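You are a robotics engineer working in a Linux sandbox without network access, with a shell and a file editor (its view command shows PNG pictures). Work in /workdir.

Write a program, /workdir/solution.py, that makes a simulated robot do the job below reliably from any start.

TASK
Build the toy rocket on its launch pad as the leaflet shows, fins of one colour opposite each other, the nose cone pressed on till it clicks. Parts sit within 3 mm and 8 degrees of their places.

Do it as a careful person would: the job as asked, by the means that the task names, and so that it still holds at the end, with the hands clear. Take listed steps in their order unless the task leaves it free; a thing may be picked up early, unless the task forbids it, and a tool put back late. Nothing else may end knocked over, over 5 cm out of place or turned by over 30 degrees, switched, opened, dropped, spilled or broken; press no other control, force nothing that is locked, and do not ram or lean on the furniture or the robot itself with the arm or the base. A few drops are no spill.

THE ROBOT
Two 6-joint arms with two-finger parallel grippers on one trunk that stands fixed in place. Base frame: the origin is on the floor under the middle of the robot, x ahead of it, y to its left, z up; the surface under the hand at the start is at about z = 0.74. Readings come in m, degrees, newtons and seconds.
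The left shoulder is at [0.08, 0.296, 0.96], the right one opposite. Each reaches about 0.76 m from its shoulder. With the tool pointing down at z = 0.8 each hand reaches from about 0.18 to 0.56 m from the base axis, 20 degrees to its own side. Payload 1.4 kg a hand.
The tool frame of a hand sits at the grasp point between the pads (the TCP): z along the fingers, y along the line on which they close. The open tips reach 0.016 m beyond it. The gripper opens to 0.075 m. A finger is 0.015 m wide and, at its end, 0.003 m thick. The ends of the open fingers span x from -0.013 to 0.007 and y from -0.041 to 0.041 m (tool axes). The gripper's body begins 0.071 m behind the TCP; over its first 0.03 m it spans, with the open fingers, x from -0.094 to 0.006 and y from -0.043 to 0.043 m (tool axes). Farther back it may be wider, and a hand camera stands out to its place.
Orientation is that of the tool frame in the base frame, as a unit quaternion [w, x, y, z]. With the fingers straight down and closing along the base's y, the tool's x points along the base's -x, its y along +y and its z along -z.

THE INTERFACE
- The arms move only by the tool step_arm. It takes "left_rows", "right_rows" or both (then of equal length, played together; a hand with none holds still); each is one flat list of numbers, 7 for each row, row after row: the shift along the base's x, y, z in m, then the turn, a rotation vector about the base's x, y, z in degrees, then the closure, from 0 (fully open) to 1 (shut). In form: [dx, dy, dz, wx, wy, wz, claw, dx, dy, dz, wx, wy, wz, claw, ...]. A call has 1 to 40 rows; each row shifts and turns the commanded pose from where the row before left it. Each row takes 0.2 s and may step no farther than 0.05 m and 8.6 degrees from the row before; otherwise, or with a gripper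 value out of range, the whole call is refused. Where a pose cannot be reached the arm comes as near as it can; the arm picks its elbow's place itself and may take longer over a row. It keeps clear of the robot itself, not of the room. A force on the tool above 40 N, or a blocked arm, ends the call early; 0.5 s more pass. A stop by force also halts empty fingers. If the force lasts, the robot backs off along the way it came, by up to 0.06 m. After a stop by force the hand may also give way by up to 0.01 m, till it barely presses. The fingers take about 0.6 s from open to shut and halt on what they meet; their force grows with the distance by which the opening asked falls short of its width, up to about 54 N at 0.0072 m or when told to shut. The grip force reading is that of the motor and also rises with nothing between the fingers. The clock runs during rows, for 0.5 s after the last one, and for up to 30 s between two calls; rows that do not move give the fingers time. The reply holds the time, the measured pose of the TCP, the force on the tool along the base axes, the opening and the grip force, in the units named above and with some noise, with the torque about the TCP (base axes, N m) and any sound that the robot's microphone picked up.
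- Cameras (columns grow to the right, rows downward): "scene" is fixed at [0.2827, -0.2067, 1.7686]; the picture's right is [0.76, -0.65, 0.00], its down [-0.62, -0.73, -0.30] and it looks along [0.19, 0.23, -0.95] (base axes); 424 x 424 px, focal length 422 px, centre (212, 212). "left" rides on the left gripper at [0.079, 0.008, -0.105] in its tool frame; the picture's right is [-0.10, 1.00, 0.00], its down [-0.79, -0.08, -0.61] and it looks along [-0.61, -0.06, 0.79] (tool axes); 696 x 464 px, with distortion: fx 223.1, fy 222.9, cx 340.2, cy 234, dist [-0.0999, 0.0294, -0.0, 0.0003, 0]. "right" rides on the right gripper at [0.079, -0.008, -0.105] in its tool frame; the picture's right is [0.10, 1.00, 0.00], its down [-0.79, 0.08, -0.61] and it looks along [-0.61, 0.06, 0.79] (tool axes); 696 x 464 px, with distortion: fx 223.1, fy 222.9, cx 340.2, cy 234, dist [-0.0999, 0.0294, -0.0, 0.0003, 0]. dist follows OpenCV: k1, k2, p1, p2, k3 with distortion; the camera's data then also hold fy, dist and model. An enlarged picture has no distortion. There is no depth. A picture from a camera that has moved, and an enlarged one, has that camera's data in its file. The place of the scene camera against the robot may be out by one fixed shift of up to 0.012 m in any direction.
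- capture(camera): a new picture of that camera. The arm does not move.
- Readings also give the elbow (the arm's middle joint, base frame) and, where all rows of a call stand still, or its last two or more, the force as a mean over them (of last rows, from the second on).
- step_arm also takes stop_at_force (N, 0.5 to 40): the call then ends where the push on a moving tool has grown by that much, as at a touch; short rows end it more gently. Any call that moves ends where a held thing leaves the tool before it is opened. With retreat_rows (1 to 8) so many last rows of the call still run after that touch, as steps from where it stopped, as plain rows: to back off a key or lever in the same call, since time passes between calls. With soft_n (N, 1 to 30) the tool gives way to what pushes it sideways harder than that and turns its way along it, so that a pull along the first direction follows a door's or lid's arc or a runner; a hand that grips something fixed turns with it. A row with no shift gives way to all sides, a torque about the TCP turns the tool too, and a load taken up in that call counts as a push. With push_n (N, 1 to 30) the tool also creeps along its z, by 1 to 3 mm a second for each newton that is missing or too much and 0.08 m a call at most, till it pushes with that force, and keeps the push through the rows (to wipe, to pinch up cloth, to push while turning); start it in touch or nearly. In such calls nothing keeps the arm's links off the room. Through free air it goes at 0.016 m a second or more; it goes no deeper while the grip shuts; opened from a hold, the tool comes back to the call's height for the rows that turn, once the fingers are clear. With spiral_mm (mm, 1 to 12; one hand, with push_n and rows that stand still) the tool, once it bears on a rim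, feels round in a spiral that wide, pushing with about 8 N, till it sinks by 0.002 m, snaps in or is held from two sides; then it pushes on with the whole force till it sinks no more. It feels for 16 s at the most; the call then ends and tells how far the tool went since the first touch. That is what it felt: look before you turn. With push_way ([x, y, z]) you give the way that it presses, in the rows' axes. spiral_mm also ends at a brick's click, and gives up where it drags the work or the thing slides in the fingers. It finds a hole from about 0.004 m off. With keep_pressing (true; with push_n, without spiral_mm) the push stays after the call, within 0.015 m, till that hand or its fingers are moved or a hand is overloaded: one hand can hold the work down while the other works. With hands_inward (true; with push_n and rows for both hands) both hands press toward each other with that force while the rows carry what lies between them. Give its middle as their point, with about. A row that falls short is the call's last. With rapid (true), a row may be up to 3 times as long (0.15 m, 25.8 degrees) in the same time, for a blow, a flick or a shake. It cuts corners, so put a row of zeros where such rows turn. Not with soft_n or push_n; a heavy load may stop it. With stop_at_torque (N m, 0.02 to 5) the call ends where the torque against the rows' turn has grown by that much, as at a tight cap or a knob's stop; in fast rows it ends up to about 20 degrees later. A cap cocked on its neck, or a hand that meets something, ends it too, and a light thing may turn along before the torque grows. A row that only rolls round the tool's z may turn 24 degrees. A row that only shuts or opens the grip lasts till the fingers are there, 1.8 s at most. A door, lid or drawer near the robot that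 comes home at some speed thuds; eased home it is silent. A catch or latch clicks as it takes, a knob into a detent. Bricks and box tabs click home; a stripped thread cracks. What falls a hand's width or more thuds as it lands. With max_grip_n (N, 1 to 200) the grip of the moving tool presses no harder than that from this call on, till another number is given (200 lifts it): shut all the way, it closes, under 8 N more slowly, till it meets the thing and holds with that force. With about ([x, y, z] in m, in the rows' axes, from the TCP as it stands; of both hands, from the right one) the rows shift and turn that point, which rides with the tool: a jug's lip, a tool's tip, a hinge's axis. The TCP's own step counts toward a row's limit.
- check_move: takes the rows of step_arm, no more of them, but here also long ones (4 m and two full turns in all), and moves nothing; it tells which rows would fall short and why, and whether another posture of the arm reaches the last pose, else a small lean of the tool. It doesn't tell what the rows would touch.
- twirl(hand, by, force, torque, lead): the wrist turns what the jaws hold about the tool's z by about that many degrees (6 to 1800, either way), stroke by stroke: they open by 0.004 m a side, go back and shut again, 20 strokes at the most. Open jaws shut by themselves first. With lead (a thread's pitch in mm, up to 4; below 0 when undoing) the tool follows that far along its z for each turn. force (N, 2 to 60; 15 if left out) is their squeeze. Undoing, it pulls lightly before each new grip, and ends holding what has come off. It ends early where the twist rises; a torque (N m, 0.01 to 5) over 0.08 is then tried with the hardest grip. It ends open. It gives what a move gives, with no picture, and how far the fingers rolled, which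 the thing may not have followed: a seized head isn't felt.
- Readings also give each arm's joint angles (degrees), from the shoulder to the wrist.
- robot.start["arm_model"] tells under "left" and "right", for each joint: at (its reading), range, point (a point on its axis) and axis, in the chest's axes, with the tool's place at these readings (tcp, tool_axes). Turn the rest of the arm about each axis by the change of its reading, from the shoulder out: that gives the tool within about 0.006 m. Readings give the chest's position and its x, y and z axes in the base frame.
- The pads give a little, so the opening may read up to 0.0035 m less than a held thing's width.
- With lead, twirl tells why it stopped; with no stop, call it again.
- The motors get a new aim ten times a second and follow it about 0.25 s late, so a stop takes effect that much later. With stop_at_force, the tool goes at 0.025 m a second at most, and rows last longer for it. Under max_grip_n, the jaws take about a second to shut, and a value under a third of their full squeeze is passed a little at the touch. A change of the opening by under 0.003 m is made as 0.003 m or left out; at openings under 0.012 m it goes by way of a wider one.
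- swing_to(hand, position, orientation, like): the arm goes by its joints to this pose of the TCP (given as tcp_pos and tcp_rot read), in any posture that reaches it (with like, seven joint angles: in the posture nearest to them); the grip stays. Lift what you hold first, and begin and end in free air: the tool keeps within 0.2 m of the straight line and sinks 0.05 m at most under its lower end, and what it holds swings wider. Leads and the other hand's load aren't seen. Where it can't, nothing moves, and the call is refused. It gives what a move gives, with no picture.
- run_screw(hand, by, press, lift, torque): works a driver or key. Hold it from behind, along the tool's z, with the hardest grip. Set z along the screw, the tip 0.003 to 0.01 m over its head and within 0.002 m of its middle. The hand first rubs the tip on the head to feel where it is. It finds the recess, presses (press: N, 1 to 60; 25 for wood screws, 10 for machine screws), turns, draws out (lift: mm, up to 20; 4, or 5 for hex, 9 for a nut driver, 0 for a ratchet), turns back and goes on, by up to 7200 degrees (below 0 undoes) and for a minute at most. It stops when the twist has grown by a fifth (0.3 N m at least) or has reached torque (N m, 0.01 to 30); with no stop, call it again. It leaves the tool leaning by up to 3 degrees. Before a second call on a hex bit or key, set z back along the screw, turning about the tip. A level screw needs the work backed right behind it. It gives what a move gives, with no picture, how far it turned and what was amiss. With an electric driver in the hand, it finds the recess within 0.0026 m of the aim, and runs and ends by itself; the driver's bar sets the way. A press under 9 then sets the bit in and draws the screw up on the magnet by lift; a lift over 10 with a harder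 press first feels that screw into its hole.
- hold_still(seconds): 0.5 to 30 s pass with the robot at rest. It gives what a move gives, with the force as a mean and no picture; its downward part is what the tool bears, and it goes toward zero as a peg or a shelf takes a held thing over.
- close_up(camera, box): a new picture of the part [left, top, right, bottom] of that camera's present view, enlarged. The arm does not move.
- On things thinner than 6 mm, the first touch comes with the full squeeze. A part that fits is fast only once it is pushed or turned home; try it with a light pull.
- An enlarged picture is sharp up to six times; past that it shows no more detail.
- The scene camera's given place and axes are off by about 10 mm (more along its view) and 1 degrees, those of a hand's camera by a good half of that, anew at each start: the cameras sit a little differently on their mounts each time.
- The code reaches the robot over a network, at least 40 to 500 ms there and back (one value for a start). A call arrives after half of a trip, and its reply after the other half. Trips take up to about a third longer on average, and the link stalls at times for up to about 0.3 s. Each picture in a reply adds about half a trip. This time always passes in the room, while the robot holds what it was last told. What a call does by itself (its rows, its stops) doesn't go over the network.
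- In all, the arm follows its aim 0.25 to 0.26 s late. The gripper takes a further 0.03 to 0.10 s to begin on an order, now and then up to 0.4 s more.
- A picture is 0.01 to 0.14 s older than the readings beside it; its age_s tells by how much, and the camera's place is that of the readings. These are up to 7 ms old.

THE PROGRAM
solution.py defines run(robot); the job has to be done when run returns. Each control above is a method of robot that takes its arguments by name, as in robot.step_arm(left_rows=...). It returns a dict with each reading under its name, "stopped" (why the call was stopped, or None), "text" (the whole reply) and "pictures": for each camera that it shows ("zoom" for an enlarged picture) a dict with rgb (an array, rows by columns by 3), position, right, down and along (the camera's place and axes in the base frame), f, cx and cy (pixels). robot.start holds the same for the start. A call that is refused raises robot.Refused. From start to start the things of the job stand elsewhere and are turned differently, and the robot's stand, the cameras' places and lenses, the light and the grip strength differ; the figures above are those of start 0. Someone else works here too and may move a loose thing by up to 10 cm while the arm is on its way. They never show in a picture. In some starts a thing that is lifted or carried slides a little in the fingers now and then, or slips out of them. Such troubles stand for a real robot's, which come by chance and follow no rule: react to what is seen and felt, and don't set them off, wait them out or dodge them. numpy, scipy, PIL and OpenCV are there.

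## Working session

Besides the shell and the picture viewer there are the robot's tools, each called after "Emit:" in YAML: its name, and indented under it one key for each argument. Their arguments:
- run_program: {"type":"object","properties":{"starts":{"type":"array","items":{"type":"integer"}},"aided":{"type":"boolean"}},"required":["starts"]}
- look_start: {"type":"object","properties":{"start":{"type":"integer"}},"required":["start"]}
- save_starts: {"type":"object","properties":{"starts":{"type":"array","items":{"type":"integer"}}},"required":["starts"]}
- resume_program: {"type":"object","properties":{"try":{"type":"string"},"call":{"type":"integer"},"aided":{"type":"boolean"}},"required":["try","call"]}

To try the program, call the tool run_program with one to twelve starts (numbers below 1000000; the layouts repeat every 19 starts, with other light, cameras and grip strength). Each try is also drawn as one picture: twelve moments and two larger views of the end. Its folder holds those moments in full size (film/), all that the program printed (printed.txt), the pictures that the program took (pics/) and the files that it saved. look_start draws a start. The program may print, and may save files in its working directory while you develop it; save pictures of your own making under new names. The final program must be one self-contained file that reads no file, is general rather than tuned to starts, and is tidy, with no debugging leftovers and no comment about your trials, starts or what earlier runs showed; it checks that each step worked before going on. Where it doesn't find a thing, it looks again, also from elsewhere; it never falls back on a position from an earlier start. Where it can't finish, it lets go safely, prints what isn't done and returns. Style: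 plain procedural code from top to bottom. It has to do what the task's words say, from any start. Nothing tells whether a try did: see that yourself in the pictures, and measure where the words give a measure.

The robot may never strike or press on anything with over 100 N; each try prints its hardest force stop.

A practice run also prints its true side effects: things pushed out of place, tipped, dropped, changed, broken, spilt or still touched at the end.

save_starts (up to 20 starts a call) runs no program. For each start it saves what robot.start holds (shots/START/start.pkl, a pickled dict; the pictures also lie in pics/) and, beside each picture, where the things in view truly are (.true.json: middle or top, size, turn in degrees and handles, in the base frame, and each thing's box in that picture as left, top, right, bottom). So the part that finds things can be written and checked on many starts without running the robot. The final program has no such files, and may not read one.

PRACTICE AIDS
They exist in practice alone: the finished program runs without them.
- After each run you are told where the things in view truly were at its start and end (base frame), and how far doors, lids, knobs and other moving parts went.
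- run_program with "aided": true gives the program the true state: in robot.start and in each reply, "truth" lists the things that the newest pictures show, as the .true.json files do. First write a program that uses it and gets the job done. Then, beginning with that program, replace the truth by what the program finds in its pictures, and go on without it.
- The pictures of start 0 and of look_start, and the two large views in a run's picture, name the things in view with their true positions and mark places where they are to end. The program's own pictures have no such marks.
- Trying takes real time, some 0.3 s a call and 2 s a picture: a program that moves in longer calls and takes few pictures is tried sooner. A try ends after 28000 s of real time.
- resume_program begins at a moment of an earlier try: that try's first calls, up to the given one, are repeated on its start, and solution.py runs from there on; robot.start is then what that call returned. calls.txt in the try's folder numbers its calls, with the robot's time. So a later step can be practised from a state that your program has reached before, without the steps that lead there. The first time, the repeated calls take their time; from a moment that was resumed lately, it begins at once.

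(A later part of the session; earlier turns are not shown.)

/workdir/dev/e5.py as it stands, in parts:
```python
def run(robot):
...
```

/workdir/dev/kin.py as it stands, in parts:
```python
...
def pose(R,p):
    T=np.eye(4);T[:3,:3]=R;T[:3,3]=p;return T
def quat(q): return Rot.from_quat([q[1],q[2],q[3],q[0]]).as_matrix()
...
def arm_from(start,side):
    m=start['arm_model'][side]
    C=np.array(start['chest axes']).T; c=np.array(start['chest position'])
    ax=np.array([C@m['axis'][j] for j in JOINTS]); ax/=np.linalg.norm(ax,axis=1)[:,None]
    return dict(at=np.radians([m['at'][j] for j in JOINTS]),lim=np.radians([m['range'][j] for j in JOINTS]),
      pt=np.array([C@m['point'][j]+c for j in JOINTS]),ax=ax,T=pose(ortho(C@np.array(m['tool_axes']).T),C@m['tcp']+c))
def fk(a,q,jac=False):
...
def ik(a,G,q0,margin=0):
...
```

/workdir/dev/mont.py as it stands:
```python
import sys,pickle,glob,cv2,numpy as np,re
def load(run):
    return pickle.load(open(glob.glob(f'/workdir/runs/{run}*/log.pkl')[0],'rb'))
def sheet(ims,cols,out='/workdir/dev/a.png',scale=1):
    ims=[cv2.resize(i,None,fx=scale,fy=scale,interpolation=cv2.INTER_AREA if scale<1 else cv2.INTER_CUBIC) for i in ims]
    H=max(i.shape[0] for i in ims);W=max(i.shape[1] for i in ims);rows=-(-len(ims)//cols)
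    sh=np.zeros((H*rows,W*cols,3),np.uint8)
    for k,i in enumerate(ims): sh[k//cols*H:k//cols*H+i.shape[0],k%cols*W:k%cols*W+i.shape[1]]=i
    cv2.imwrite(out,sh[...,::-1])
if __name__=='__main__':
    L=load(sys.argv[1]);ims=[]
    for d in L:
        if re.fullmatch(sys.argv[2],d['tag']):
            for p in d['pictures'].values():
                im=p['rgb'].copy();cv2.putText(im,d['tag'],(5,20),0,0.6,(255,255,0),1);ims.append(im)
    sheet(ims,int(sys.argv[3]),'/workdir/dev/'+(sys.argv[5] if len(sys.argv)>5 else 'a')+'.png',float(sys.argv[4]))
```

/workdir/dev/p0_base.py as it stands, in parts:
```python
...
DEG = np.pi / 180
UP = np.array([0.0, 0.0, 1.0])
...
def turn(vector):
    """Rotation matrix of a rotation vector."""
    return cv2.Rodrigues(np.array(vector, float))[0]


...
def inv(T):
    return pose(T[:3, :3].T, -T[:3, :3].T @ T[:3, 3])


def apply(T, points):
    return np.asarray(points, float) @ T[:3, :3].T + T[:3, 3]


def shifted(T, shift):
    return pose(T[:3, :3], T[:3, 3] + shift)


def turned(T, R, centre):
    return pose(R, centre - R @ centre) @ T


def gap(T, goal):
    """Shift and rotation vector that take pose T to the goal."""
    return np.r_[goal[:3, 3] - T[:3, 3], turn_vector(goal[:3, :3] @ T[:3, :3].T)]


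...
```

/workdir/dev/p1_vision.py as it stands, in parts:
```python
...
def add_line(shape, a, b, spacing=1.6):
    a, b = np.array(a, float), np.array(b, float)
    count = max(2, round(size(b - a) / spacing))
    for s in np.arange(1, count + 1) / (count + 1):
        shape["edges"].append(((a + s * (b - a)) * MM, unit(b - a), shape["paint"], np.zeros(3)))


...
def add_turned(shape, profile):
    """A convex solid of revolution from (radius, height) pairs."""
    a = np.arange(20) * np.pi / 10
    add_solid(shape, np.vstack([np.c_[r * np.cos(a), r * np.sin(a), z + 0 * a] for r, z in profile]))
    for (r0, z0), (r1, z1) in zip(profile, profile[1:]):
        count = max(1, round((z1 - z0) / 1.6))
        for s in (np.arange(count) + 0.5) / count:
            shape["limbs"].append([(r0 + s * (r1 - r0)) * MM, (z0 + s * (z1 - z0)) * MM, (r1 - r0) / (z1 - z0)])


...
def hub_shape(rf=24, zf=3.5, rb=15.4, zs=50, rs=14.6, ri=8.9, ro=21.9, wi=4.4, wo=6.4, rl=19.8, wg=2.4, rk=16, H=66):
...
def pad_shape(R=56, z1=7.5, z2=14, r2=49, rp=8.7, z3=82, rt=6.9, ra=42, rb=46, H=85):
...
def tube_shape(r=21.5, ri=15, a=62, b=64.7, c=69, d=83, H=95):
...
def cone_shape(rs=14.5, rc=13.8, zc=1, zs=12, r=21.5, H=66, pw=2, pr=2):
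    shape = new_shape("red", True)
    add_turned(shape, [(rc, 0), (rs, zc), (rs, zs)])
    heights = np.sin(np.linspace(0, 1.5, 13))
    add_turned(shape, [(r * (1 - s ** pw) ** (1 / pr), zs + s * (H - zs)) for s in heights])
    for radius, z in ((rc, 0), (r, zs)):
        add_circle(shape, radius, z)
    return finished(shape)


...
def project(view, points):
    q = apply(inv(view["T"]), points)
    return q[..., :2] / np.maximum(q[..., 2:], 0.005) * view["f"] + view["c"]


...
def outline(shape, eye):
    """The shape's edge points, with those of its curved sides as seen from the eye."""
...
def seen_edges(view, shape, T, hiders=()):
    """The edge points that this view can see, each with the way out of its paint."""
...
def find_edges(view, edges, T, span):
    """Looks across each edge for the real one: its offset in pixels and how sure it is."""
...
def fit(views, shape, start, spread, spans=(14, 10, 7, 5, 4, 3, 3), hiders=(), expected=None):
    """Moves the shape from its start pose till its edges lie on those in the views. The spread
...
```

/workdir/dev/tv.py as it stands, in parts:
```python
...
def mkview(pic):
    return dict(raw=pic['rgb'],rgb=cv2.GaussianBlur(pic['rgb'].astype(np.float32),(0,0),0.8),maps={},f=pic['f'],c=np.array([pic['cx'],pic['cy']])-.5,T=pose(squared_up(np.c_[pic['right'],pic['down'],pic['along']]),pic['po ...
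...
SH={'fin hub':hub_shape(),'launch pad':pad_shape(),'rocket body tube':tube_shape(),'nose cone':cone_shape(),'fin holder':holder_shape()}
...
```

View /workdir/dev/a.png

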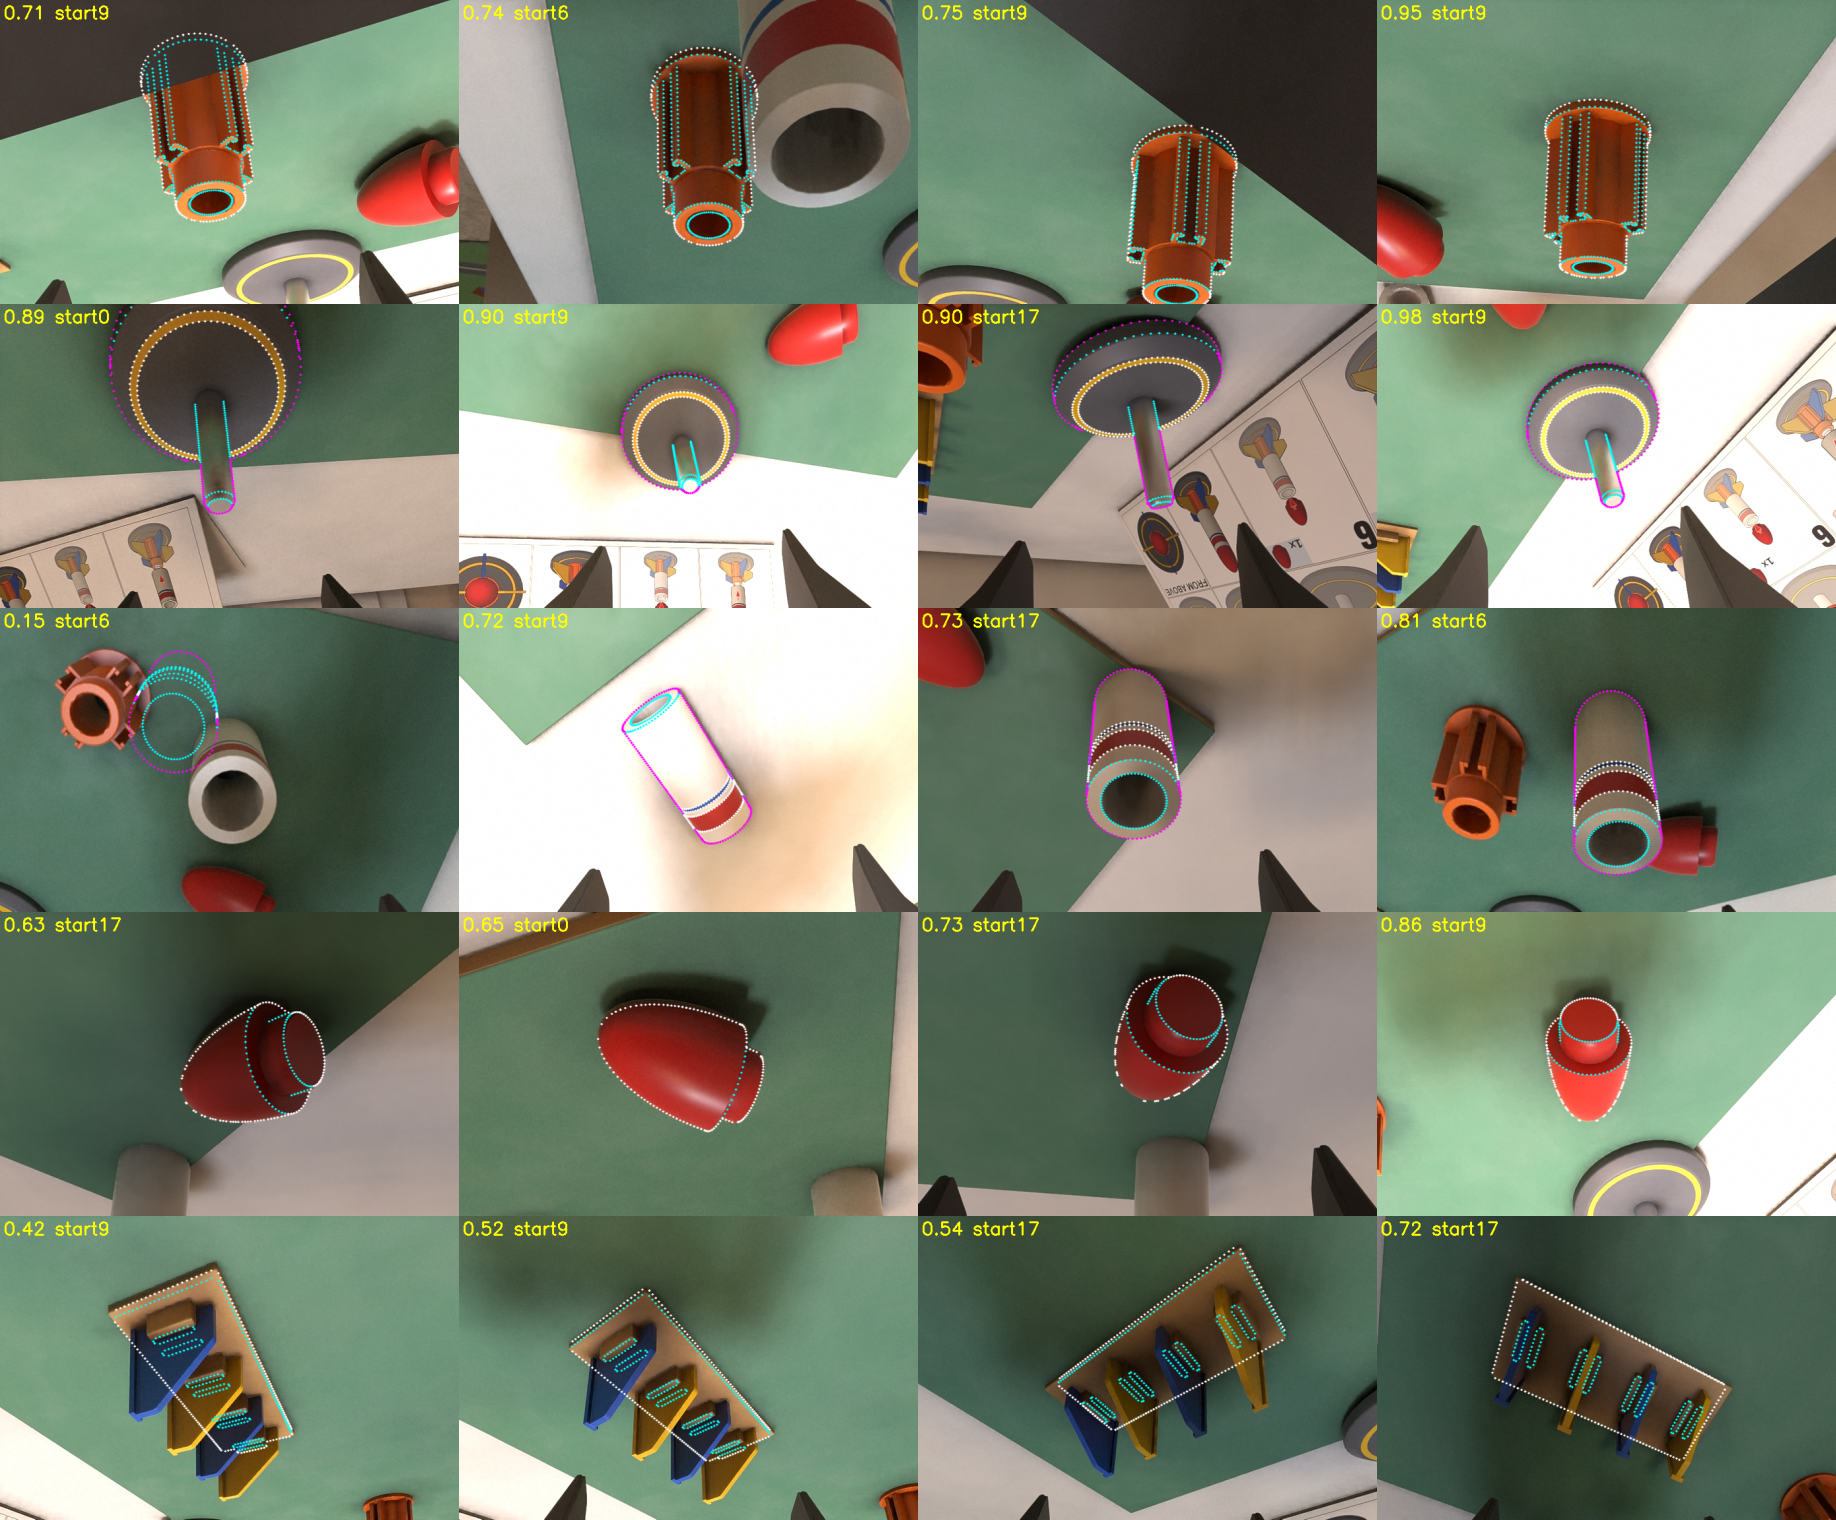

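```bash
cd /workdir/dev; cat > bundle.py <<'E'
from tv import *
import inspect
def bundle(make,free,vs,Ts,spans=(5,4,3,3,2,2),p0=None,hid=None):
    p={k:v.default for k,v in inspect.signature(make).parameters.items() if v.default is not inspect._empty};p.update(p0 or {})
    for span in spans:
        m=make(**p);ms=[]
        for k in free:
            for d in(.003,-.003):
                mm=make(**{**p,k:p[k]+d})
                if len(mm['points'])==len(m['points']) and len(mm['limbs'])==len(m['limbs']):break
            ms.append((mm,d))
        H=np.eye(len(free))*1.;g=np.zeros(len(free));allr=[]
        for i,v in enumerate(vs):
            hd=hid[i] if hid else ()
            Ts[i]=T=fit([v],m,Ts[i],(.01,3),(span,span),hd)[0]
            e=seen_edges(v,m,T,hd);off,w,n=find_edges(v,e,T,span);P=apply(T,e['points']);uv=project(v,P);eye=apply(inv(T),v['T'][:3,3]);c=P.mean(0)
            w=w/(1+(off/(.35*span))**2)**2*np.where(e['paints']!='',1,np.where(e['rim'],.7,.3))
            A=np.stack([np.sum((project(v,apply(T,outline(mm,eye)[0][e['index']]))-uv)*n,1)/d for mm,d in ms],1)
            B=np.stack([np.sum((project(v,apply(shifted(turned(np.eye(4),turn(x[3:]),c),x[:3]),P))-uv)*n,1)/1e-6 for x in np.eye(6)*1e-6],1)
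            A,B,b=A*w[:,None]**.5,B*w[:,None]**.5,off*w**.5
            K=np.linalg.solve(B.T@B+np.eye(6)*10,B.T)
            A2=A-B@(K@A);H+=A2.T@A2;g+=A2.T@(b-B@(K@b));allr.append(np.abs(off[w>.02]))
        x=np.linalg.solve(H,g)
        for k,d in zip(free,x):p[k]+=d*1.2
    print({k:round(float(p[k]),2) for k in free},'res',np.median(np.concatenate(allr)).round(3));return p,Ts
if __name__=='__main__':
  R=pickle.load(open('fits.pkl','rb'))
  for n,make,free in(('fin hub',hub_shape,'zf rb zs rs ri ro wi wo rl wg rk H'),('launch pad',pad_shape,'z1 z2 rp z3 rt ra rb H'),('rocket body tube',tube_shape,'ri a b c d H'),('nose cone',cone_shape,'rs rc zs H pw pr')):
    rs=[r for r in R if r['name']==n and r['s']>.6][::3 if n=='fin hub' else 1]
    bundle(make,free.split(),[mkview(r['pic']) for r in rs],[r['T'] for r in rs])
E
python3 bundle.py
cat > cal.py <<'E'
from tv import *
import kin
from scipy.optimize import least_squares
R=pickle.load(open('fits.pkl','rb'))
for run in('007_start0','007_start9','007_start17','007_start6'):
  L=load(run);st=pickle.load(open('../shots/%s/start.pkl'%run[9:],'rb'))
  for h in('left','right'):
    a=kin.arm_from(st,h);rs=[r for r in R if r['run']==run and r['h']==h and r['name']=='fin hub']
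    D=[]
    for r in rs:
        s=r['state'];q=np.radians([s[h+'_joint angles'][j] for j in kin.JOINTS]);Tr=pose(kin.quat(s[h+'_tcp_rot']),s[h+'_tcp_pos'])
        q=kin.ik(a,Tr,q)[0];cam=mkview(r['pic'])['T'];X=inv(Tr)@cam
        T,J,P=kin.fk(a,q,True)
        # gravity torques of point masses
        M=[(1.2,(P[1]+P[2])/2,2),(1.0,(P[2]+P[3])/2,3),(0.5,P[3],3),(0.4,P[4],4),(0.35,P[5],5),(0.6,apply(T,[-.04,0,-.085]),6)]
        tau=np.array([sum(J[3:,j]@np.cross(p-P[j],[0,0,-9.8*m]) for m,p,k in M if j<k) for j in range(6)])
        D.append((q,X,inv(cam)@r['T'],r['T0'],tau))
    X0=D[0][1]
    def res(x,mode):
        o=[];X=X0@pose(turn(x[9:12]),x[6:9])
        for q,_,O,T0,tau in D:
            dq=x[:6].copy()
            if mode>0:dq[1:]+=x[12:17]*tau[1:]
            if mode>1:dq[1:]+=x[17:22]*np.tanh(tau[1:]/.03)
            o.append(gap(kin.fk(a,q+dq)@X@O,T0)*np.array([1e3]*3+[1/DEG*3]*3))
        return np.r_[np.ravel(o),x[:6]/.05*.3,x[6:9]/.005*.3,x[9:12]/.01*.3,x[12:]/.03*.3]
    for mode in(0,1,2):
        s=least_squares(res,np.zeros(22),args=(mode,),x_scale=.01);r=s.fun[:6*len(D)].reshape(-1,6)/[1,1,1,3,3,3]
        print(run[4:],h,mode,'rms',r.std(0),'off',s.x[:6]/DEG,'cam',s.x[6:9]*1e3,*([s.x[12:17]/DEG] if mode else []),*([s.x[17:]/DEG] if mode>1 else []))
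E
python3 cal.py
```

```text
start0 left 0 rms [0.58 0.63 0.64 0.25 0.18 0.23] off [ 1.1   0.65  0.06  0.01  3.4  -0.39] cam [ 1.22  8.36 13.8 ]
start0 left 1 rms [0.54 0.57 0.62 0.27 0.15 0.24] off [ 1.07  0.81 -1.68 -0.35  3.4  -0.43] cam [ 1.1   9.96 12.2 ] [-0.01  0.34 -0.48 -1.24 -0.  ]
start0 left 2 rms [0.49 0.53 0.61 0.28 0.16 0.22] off [ 1.05  0.6  -1.7  -0.12  3.39 -0.44] cam [ 1.03  9.98 12.64] [-0.    0.44 -0.5  -1.91 -0.02] [ 0.22 -0.61 -0.04  0.18 -0.78]
start0 right 0 rms [0.57 0.51 0.58 0.29 0.19 0.17] off [ 1.16  0.21  0.1  -0.63  2.31 -1.54] cam [ 3.51 -3.85  3.55]
start0 right 1 rms [0.53 0.51 0.59 0.28 0.18 0.17] off [ 1.16 -0.12 -1.02 -0.67  2.3  -1.54] cam [ 3.48 -3.8   3.73] [0.03 0.19 0.   0.01 0.06]
start0 right 2 rms [0.5  0.51 0.6  0.27 0.19 0.16] off [ 1.16 -0.09 -0.93 -0.45  2.31 -1.53] cam [ 3.44 -3.79  3.91] [ 0.03  0.23  0.01 -0.17  0.05] [-0.03 -0.34 -0.16  0.08  1.82]
start9 left 0 rms [0.91 1.23 0.68 0.25 0.29 0.19] off [ 0.96  0.47 -0.35  0.37  2.07 -4.78] cam [ 2.22  4.39 -1.31]
start9 left 1 rms [0.91 1.15 0.59 0.24 0.24 0.2 ] off [ 0.86  0.58 -2.72 -0.38  1.96 -4.91] cam [ 2.27  7.62 -4.42] [ 0.02  0.51 -0.87 -1.98  0.71]
start9 left 2 rms [0.76 1.12 0.64 0.24 0.24 0.2 ] off [ 0.89  0.38 -2.1  -0.22  1.96 -4.91] cam [ 2.32  7.45 -4.15] [ 0.02  0.53 -0.88 -3.09  0.06] [ 0.14 -0.75 -0.08  0.18  2.09]
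start9 right 0 rms [0.74 0.54 1.1  0.39 0.26 0.18] off [-1.41  0.43  0.41  1.76 -1.76 -1.14] cam [-3.15 -3.68 -1.99]
start9 right 1 rms [0.78 0.52 1.08 0.34 0.26 0.19] off [-1.41  0.18  1.2   1.58 -1.81 -1.14] cam [-3.2  -2.99 -2.51] [ 0.02 -0.08 -0.2  -0.52  0.13]
start9 right 2 rms [0.69 0.51 1.1  0.34 0.26 0.18] off [-1.41  0.13  0.97  1.08 -1.82 -1.12] cam [-3.17 -2.94 -2.89] [ 0.02 -0.1  -0.27 -0.21  0.08] [ 0.05  0.35  0.39 -0.13  2.7 ]
start17 left 0 rms [1.28 0.4  2.01 0.38 0.11 0.14] off [-0.11 -1.24  2.39 -3.52 -1.75  0.54] cam [ 1.76 -1.53  3.63]
start17 left 1 rms [0.84 0.54 0.83 0.24 0.18 0.17] off [ 0.04 -3.73  5.61 -3.89 -1.56  0.64] cam [ 2.81 -2.23  5.54] [ 0.17 -0.38  0.15  0.89 -0.11]
start17 left 2 rms [0.83 0.54 0.83 0.24 0.18 0.16] off [ 0.04 -2.75  4.16 -2.85 -1.56  0.64] cam [ 2.81 -2.27  5.57] [ 0.17 -0.39  0.16  0.96 -0.09] [-0.99  1.5  -1.03 -0.01 -2.85]
start17 right 0 rms [0.55 0.78 0.46 0.19 0.12 0.16] off [ 0.14  0.41 -0.14  0.79  1.8   2.21] cam [-1.62  2.67 -1.03]
start17 right 1 rms [0.39 0.54 0.46 0.14 0.14 0.14] off [ 0.17  0.8  -0.35  0.48  1.93  2.25] cam [-1.52  3.55 -2.88] [-0.02  0.04 -0.2  -2.09 -0.08]
start17 right 2 rms [0.44 0.48 0.46 0.15 0.13 0.12] off [ 0.17  0.59 -0.17  0.31  1.93  2.25] cam [-1.48  3.62 -3.09] [-0.02  0.03 -0.23 -1.97 -0.07] [ 0.21 -0.06  0.11 -0.09 -2.2 ]
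start6 left 0 rms [0.86 1.12 1.38 0.19 0.22 0.19] off [-0.6   0.93 -0.92  1.94  0.12 -1.3 ] cam [-4.16 -2.13 10.4 ]
start6 left 1 rms [0.73 0.84 1.01 0.19 0.27 0.22] off [-0.43  1.61 -1.35  1.61  0.27 -1.16] cam [-3.73 -1.6   8.94] [-0.09  0.08 -0.14 -1.53  0.03]
start6 left 2 rms [0.71 0.81 1.02 0.18 0.27 0.21] off [-0.44  1.17 -1.05  1.2   0.28 -1.17] cam [-3.74 -1.64  9.06] [-0.09  0.09 -0.14 -1.81  0.02] [ 0.42 -0.38  0.45  0.1   0.81]
start6 right 0 rms [1.14 0.93 1.43 0.3  0.15 0.31] off [ 0.95 -0.09  0.81 -2.31  0.58 -2.06] cam [ 6.36 -2.28 -9.21]
start6 right 1 rms [1.11 0.93 0.91 0.28 0.14 0.32] off [ 0.96 -2.13  2.31 -2.62  0.62 -2.04] cam [ 6.4  -4.51 -6.57] [ 0.11 -0.16  0.51  0.55 -0.01]
start6 right 2 rms [1.   0.91 0.92 0.28 0.14 0.32] off [ 0.97 -1.53  1.65 -1.93  0.59 -2.03] cam [ 6.36 -4.48 -6.76] [ 0.11 -0.15  0.48  1.78 -0.01] [-0.55  0.59 -0.69 -0.25 -0.37]Traceback (most recent call last):
  File "/workdir/dev/bundle.py", line 30, in <module>
    bundle(make,free.split(),[mkview(r['pic']) for r in rs],[r['T'] for r in rs])
    ~~~~~~^^^^^^^^^^^^^^^^^^^^^^^^^^^^^^^^^^^^^^^^^^^^^^^^^^^^^^^^^^^^^^^^^^^^^^^
  File "/workdir/dev/bundle.py", line 18, in bundle
    A=np.stack([np.sum((project(v,apply(T,outline(mm,eye)[0][e['index']]))-uv)*n,1)/d for mm,d in ms],1)
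                                          ~~~~~~~~~~~~~~~~~~^^^^^^^^^^^^
IndexError: index 794 is out of bounds for axis 0 with size 794
```

```bash
cd /workdir/dev; sed -i 's/count = max(2, round(size(b - a) \/ spacing))/count = max(2, round(size(b - a) \/ spacing + 0.013))/; s/count = max(1, round((z1 - z0) \/ 1.6))/count = max(1, round((z1 - z0) \/ 1.6 + 0.013))/' p1_vision.py; sed -i 's/for d in(.003,-.003)/for d in(.001,-.001)/' bundle.py; python3 bundle.py; python3 - <<'E'
from tv import *
L=load('007_start9');ims=[]
for t in('openleft','halfleft'):
    p=[d for d in L if d['tag']==t][0]['pictures']['zoom'];im=(255*(p['rgb']/255.)**.5).astype(np.uint8)
    im=cv2.resize(im[110:],None,fx=1.4,fy=1.4,interpolation=cv2.INTER_CUBIC);ims.append(im)
d=[d for d in load('004') if d['tag']=='hand0'][0]['pictures']['zoom']['rgb'];ims.append(cv2.resize((255*(d[170:420,140:560]/255.)**.5).astype(np.uint8),None,fx=2,fy=2,interpolation=cv2.INTER_CUBIC))
d=[d for d in load('004') if d['tag']=='hand1'][0]['pictures']['zoom']['rgb'];ims.append(cv2.resize((255*(d[170:420,100:520]/255.)**.5).astype(np.uint8),None,fx=2,fy=2,interpolation=cv2.INTER_CUBIC))
sheet(ims,2)
E
```

```text
{'zf': 3.52, 'rb': 16.07, 'zs': 49.48, 'rs': 14.4, 'ri': 9.76, 'ro': 21.84, 'wi': 4.39, 'wo': 6.25, 'rl': 19.69, 'wg': 2.42, 'rk': 16.03, 'H': 65.14} res 0.218
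{'z1': 8.12, 'z2': 14.3, 'rp': 8.96, 'z3': 82.35, 'rt': 7.04, 'ra': 42.0, 'rb': 46.19, 'H': 85.56} res 0.1
{'ri': 14.95, 'a': 62.03, 'b': 64.78, 'c': 69.01, 'd': 82.74, 'H': 93.73} res 0.115
{'rs': 14.74, 'rc': 13.25, 'zs': 12.05, 'H': 68.6, 'pw': 2.72, 'pr': 1.45} res 0.151
```

View /workdir/dev/a.png

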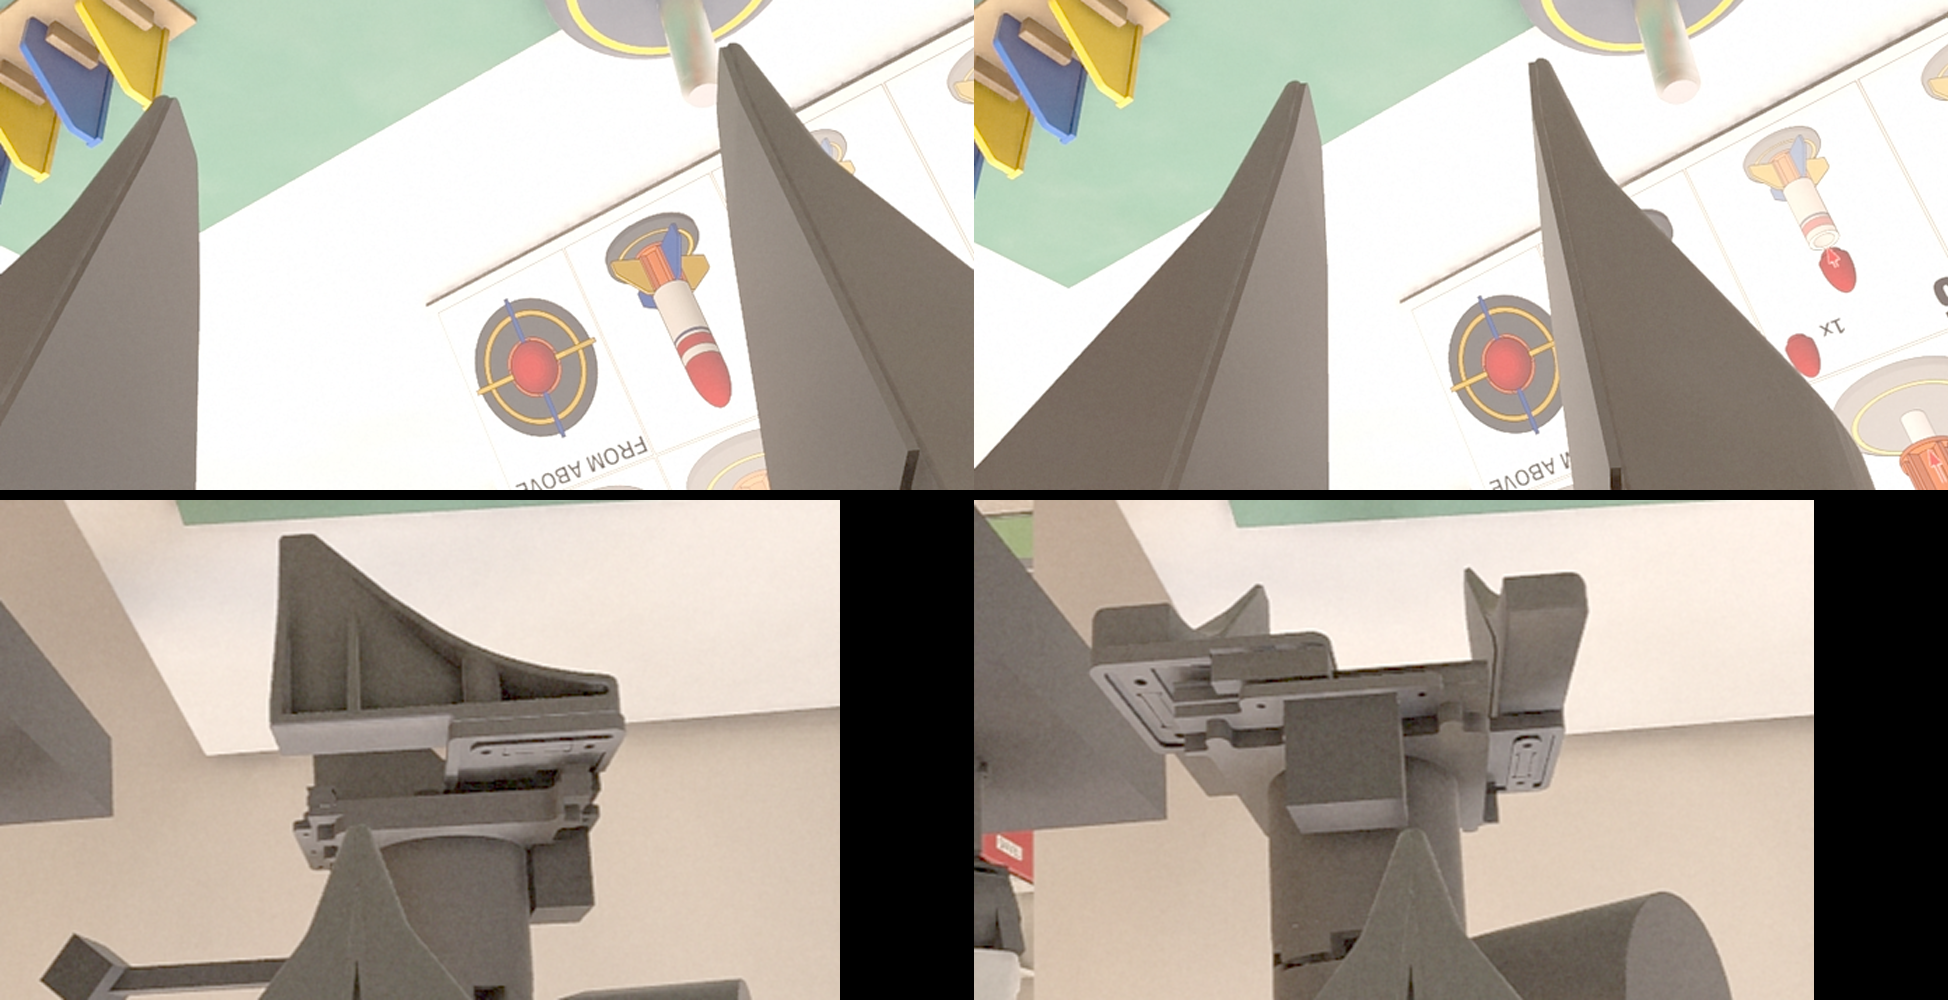

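```bash
cd /workdir/dev; python3 - <<'E'
import re
s=open('p1_vision.py').read()
s=re.sub(r'def hub_shape\(.*?\):','def hub_shape(rf=24.2, zf=3.55, rb=16.2, zs=49.9, rs=14.52, ri=9.84, ro=22.02, wi=4.43, wo=6.3, rl=19.85, wg=2.44, rk=16.16, H=65.7):',s)
s=re.sub(r'def pad_shape\(.*?\):','def pad_shape(R=56, z1=8.1, z2=14.3, r2=49, rp=8.96, z3=82.35, rt=7.04, ra=42, rb=46.2, H=85.55):',s)
s=re.sub(r'def tube_shape\(.*?\):','def tube_shape(r=21.65, ri=15.05, a=62.45, b=65.25, c=69.5, d=83.3, H=94.4):',s)
s=re.sub(r'def cone_shape\(.*?\):','def cone_shape(rs=14.74, rc=13.25, zc=1.5, zs=12, r=21.6, H=66, r1=21.3, r2=20.2, r3=18.2, r4=15.5, r5=12.5, r6=9.3, r7=6, r8=3):',s)
s=s.replace('''    heights = np.sin(np.linspace(0, 1.5, 13))
    add_turned(shape, [(r * (1 - s ** pw) ** (1 / pr), zs + s * (H - zs)) for s in heights])
''','''    add_turned(shape, [(r, zs), (r1, 22), (r2, 32), (r3, 41), (r4, 49), (r5, 55), (r6, 60), (r7, 63.5), (r8, H - 0.5)])
''')
open('p1_vision.py','w').write(s)
s=open('bundle.py').read().replace('rs rc zs H pw pr','rs rc zs r r1 r2 r3 r4 r5 r6 r7 r8')
open('bundle.py','w').write(s)
E
python3 tv.py 007_start0 007_start9 007_start17 007_start6 >/dev/null; python3 bundle.py
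cat > cal2.py <<'E'
from tv import *
import kin
from scipy.optimize import least_squares
R=pickle.load(open('fits.pkl','rb'));names=['fin hub','launch pad','rocket body tube','nose cone'];sets=[]
for run in('007_start0','007_start9','007_start17','007_start6'):
  st=pickle.load(open('../shots/%s/start.pkl'%run[9:],'rb'));th=load(run)[0]['things']
  for h in('left','right'):
    a=kin.arm_from(st,h);D=[]
    for r in R:
        if r['run']!=run or r['h']!=h or r['name'] not in names or r['s']<.6:continue
        s=r['state'];q=np.radians([s[h+'_joint angles'][j] for j in kin.JOINTS]);Tr=pose(kin.quat(s[h+'_tcp_rot']),s[h+'_tcp_pos'])
        q=kin.ik(a,Tr,q)[0];cam=mkview(r['pic'])['T'];X=inv(Tr)@cam
        T,J,P=kin.fk(a,q,True)
        M=[(1.2,(P[1]+P[2])/2,2),(1.0,(P[2]+P[3])/2,3),(0.5,P[3],3),(0.4,P[4],4),(0.35,P[5],5),(0.6,apply(T,[-.04,0,-.085]),6)]
        tau=np.array([sum(J[3:,j]@np.cross(p-P[j],[0,0,-9.8*m]) for m,p,k in M if j<k) for j in range(6)])
        D.append((q,X,inv(cam)@r['T'],r['T0'],tau,names.index(r['name']),th[r['name']]))
    sets.append((run,h,a,D))
def res1(x,g,a,D):
    o=[];X=D[0][1]@pose(turn(x[9:12]),x[6:9])
    for q,_,O,T0,tau,k,t in D:
        dq=x[:6].copy();dq[1:]+=g[4:9]*tau[1:];m=SH[names[k]]['middle']
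        W=kin.fk(a,q+dq)@X@pose(O[:3,:3],O[:3,3]*(1+g[k]))
        p=(apply(W,m)-t['centre'])*1e3
        w=gap(W,T0)[3:] if k==0 else np.cross(W[:3,2],UP)*(t['tilt']==0)
        o.append(np.r_[p,w/DEG*3])
    return np.r_[np.ravel(o),x[:6]/.04*.7,x[6:9]/.005*.7,x[9:12]/.008*.7]
xs=[np.zeros(12) for s in sets];g=np.zeros(9)
for it in range(3):
    H=np.eye(9)*400;b=-400*g.copy();sv=[]
    for x,(run,h,a,D) in zip(xs,sets):
        r=res1(x,g,a,D);B=np.stack([(res1(x+d,g,a,D)-r)/1e-6 for d in np.eye(12)*1e-6],1);A=np.stack([(res1(x,g+d,a,D)-r)/1e-6 for d in np.eye(9)*1e-6],1)
        K=np.linalg.pinv(B);A2=A-B@K@A;H+=A2.T@A2;b-=A2.T@r;sv.append((K,A,r))
    dg=np.linalg.solve(H,b);g+=dg
    for x,(K,A,r) in zip(xs,sv):x-=K@(r+A@dg)
print('scale %',g[:4]*100,'flex deg/Nm',g[4:]/DEG,'+-',np.sqrt(np.diag(np.linalg.inv(H)))[:4]*100,np.sqrt(np.diag(np.linalg.inv(H)))[4:]/DEG)
for x,(run,h,a,D) in zip(xs,sets):
    r=res1(x,g,a,D)[:6*len(D)].reshape(-1,6)/[1,1,1,3,3,3]
    print(run[4:],h,'rms',np.sqrt((r**2).mean(0)),'off',x[:6]/DEG,'cam',x[6:9]*1e3,x[9:]/DEG)
pickle.dump({(s[0],s[1]):(s[3][0][1],x) for s,x in zip(sets,xs)},open('cams.pkl','wb'))
print(sets[0][3][0][1].round(4),sets[1][3][0][1].round(4),sets[2][3][0][1].round(4),sets[0][3][0][4])
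E
python3 cal2.py
```

```text
{'zf': 3.55, 'rb': 16.2, 'zs': 49.89, 'rs': 14.51, 'ri': 9.84, 'ro': 22.02, 'wi': 4.43, 'wo': 6.3, 'rl': 19.85, 'wg': 2.44, 'rk': 16.16, 'H': 65.68} res 0.217
{'z1': 8.12, 'z2': 14.3, 'rp': 8.96, 'z3': 82.35, 'rt': 7.04, 'ra': 42.0, 'rb': 46.19, 'H': 85.56} res 0.098
{'ri': 15.05, 'a': 62.61, 'b': 65.38, 'c': 69.63, 'd': 83.46, 'H': 94.52} res 0.119
{'rs': 14.37, 'rc': 12.87, 'zs': 11.73, 'r': 20.9, 'r1': 21.03, 'r2': 20.22, 'r3': 18.32, 'r4': 15.74, 'r5': 12.89, 'r6': 9.32, 'r7': 5.07, 'r8': 1.96} res 0.112
scale % [-0.43 -0.8  -0.7   0.64] flex deg/Nm [ 0.02  0.14  0.02 -0.76  0.13] +- [0.23 0.24 0.26 0.28] [0.01 0.06 0.12 0.25 2.86]
start0 left rms [1.38 2.79 0.67 0.37 0.18 0.16] off [ 1.04  0.18 -1.23  0.6   3.05 -0.38] cam [ 0.08  5.18 16.24] [0.15 0.5  0.42]
start0 right rms [0.68 0.59 0.68 0.17 0.13 0.15] off [ 1.09  0.22 -0.73 -0.99  2.28 -1.67] cam [ 3.94 -3.99  2.8 ] [ 0.37  0.19 -0.03]
start9 left rms [1.39 2.42 0.78 0.29 0.24 0.23] off [ 1.59  0.11 -1.11  0.42  2.21 -4.34] cam [ 3.77  3.51 -0.39] [-0.14 -0.01  0.12]
start9 right rms [0.84 1.47 0.91 0.13 0.15 0.15] off [-1.36  0.09 -0.53  1.71 -1.7  -1.08] cam [-3.25 -6.07 -1.42] [0.55 0.18 0.16]
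start17 left rms [1.32 1.44 1.94 0.41 0.36 0.1 ] off [ 0.02 -1.08  1.16 -3.37 -1.55  0.67] cam [ 3.18 -2.03  2.78] [-0.57  0.47  0.26]
start17 right rms [0.65 1.06 0.75 0.1  0.11 0.12] off [ 0.19  0.45 -1.3   0.77  1.87  2.3 ] cam [-1.3   1.35 -1.69] [0.1  0.23 0.32]
start6 left rms [1.01 1.69 1.55 0.19 0.2  0.16] off [-0.08  0.56 -1.13  1.26  0.32 -0.86] cam [-2.74 -0.6  10.23] [0.27 0.23 0.28]
start6 right rms [1.06 1.47 1.38 0.33 0.24 0.28] off [ 0.76 -0.55  0.13 -2.6   0.43 -2.26] cam [ 7.7  -3.22 -8.7 ] [-0.03 -0.07 -0.34]
[[-0.1  -0.79 -0.61  0.08]
 [ 1.   -0.07 -0.06  0.01]
 [ 0.   -0.61  0.79 -0.11]
 [ 0.    0.    0.    1.  ]] [[ 0.1  -0.79 -0.61  0.08]
 [ 1.    0.08  0.06 -0.01]
 [-0.   -0.61  0.79 -0.1 ]
 [ 0.    0.    0.    1.  ]] [[-0.1  -0.79 -0.61  0.08]
 [ 1.   -0.08 -0.06  0.01]
 [-0.   -0.61  0.79 -0.11]
 [ 0.    0.    0.    1.  ]] [ 0.    7.06  6.16  0.51 -0.11 -0.  ]
```

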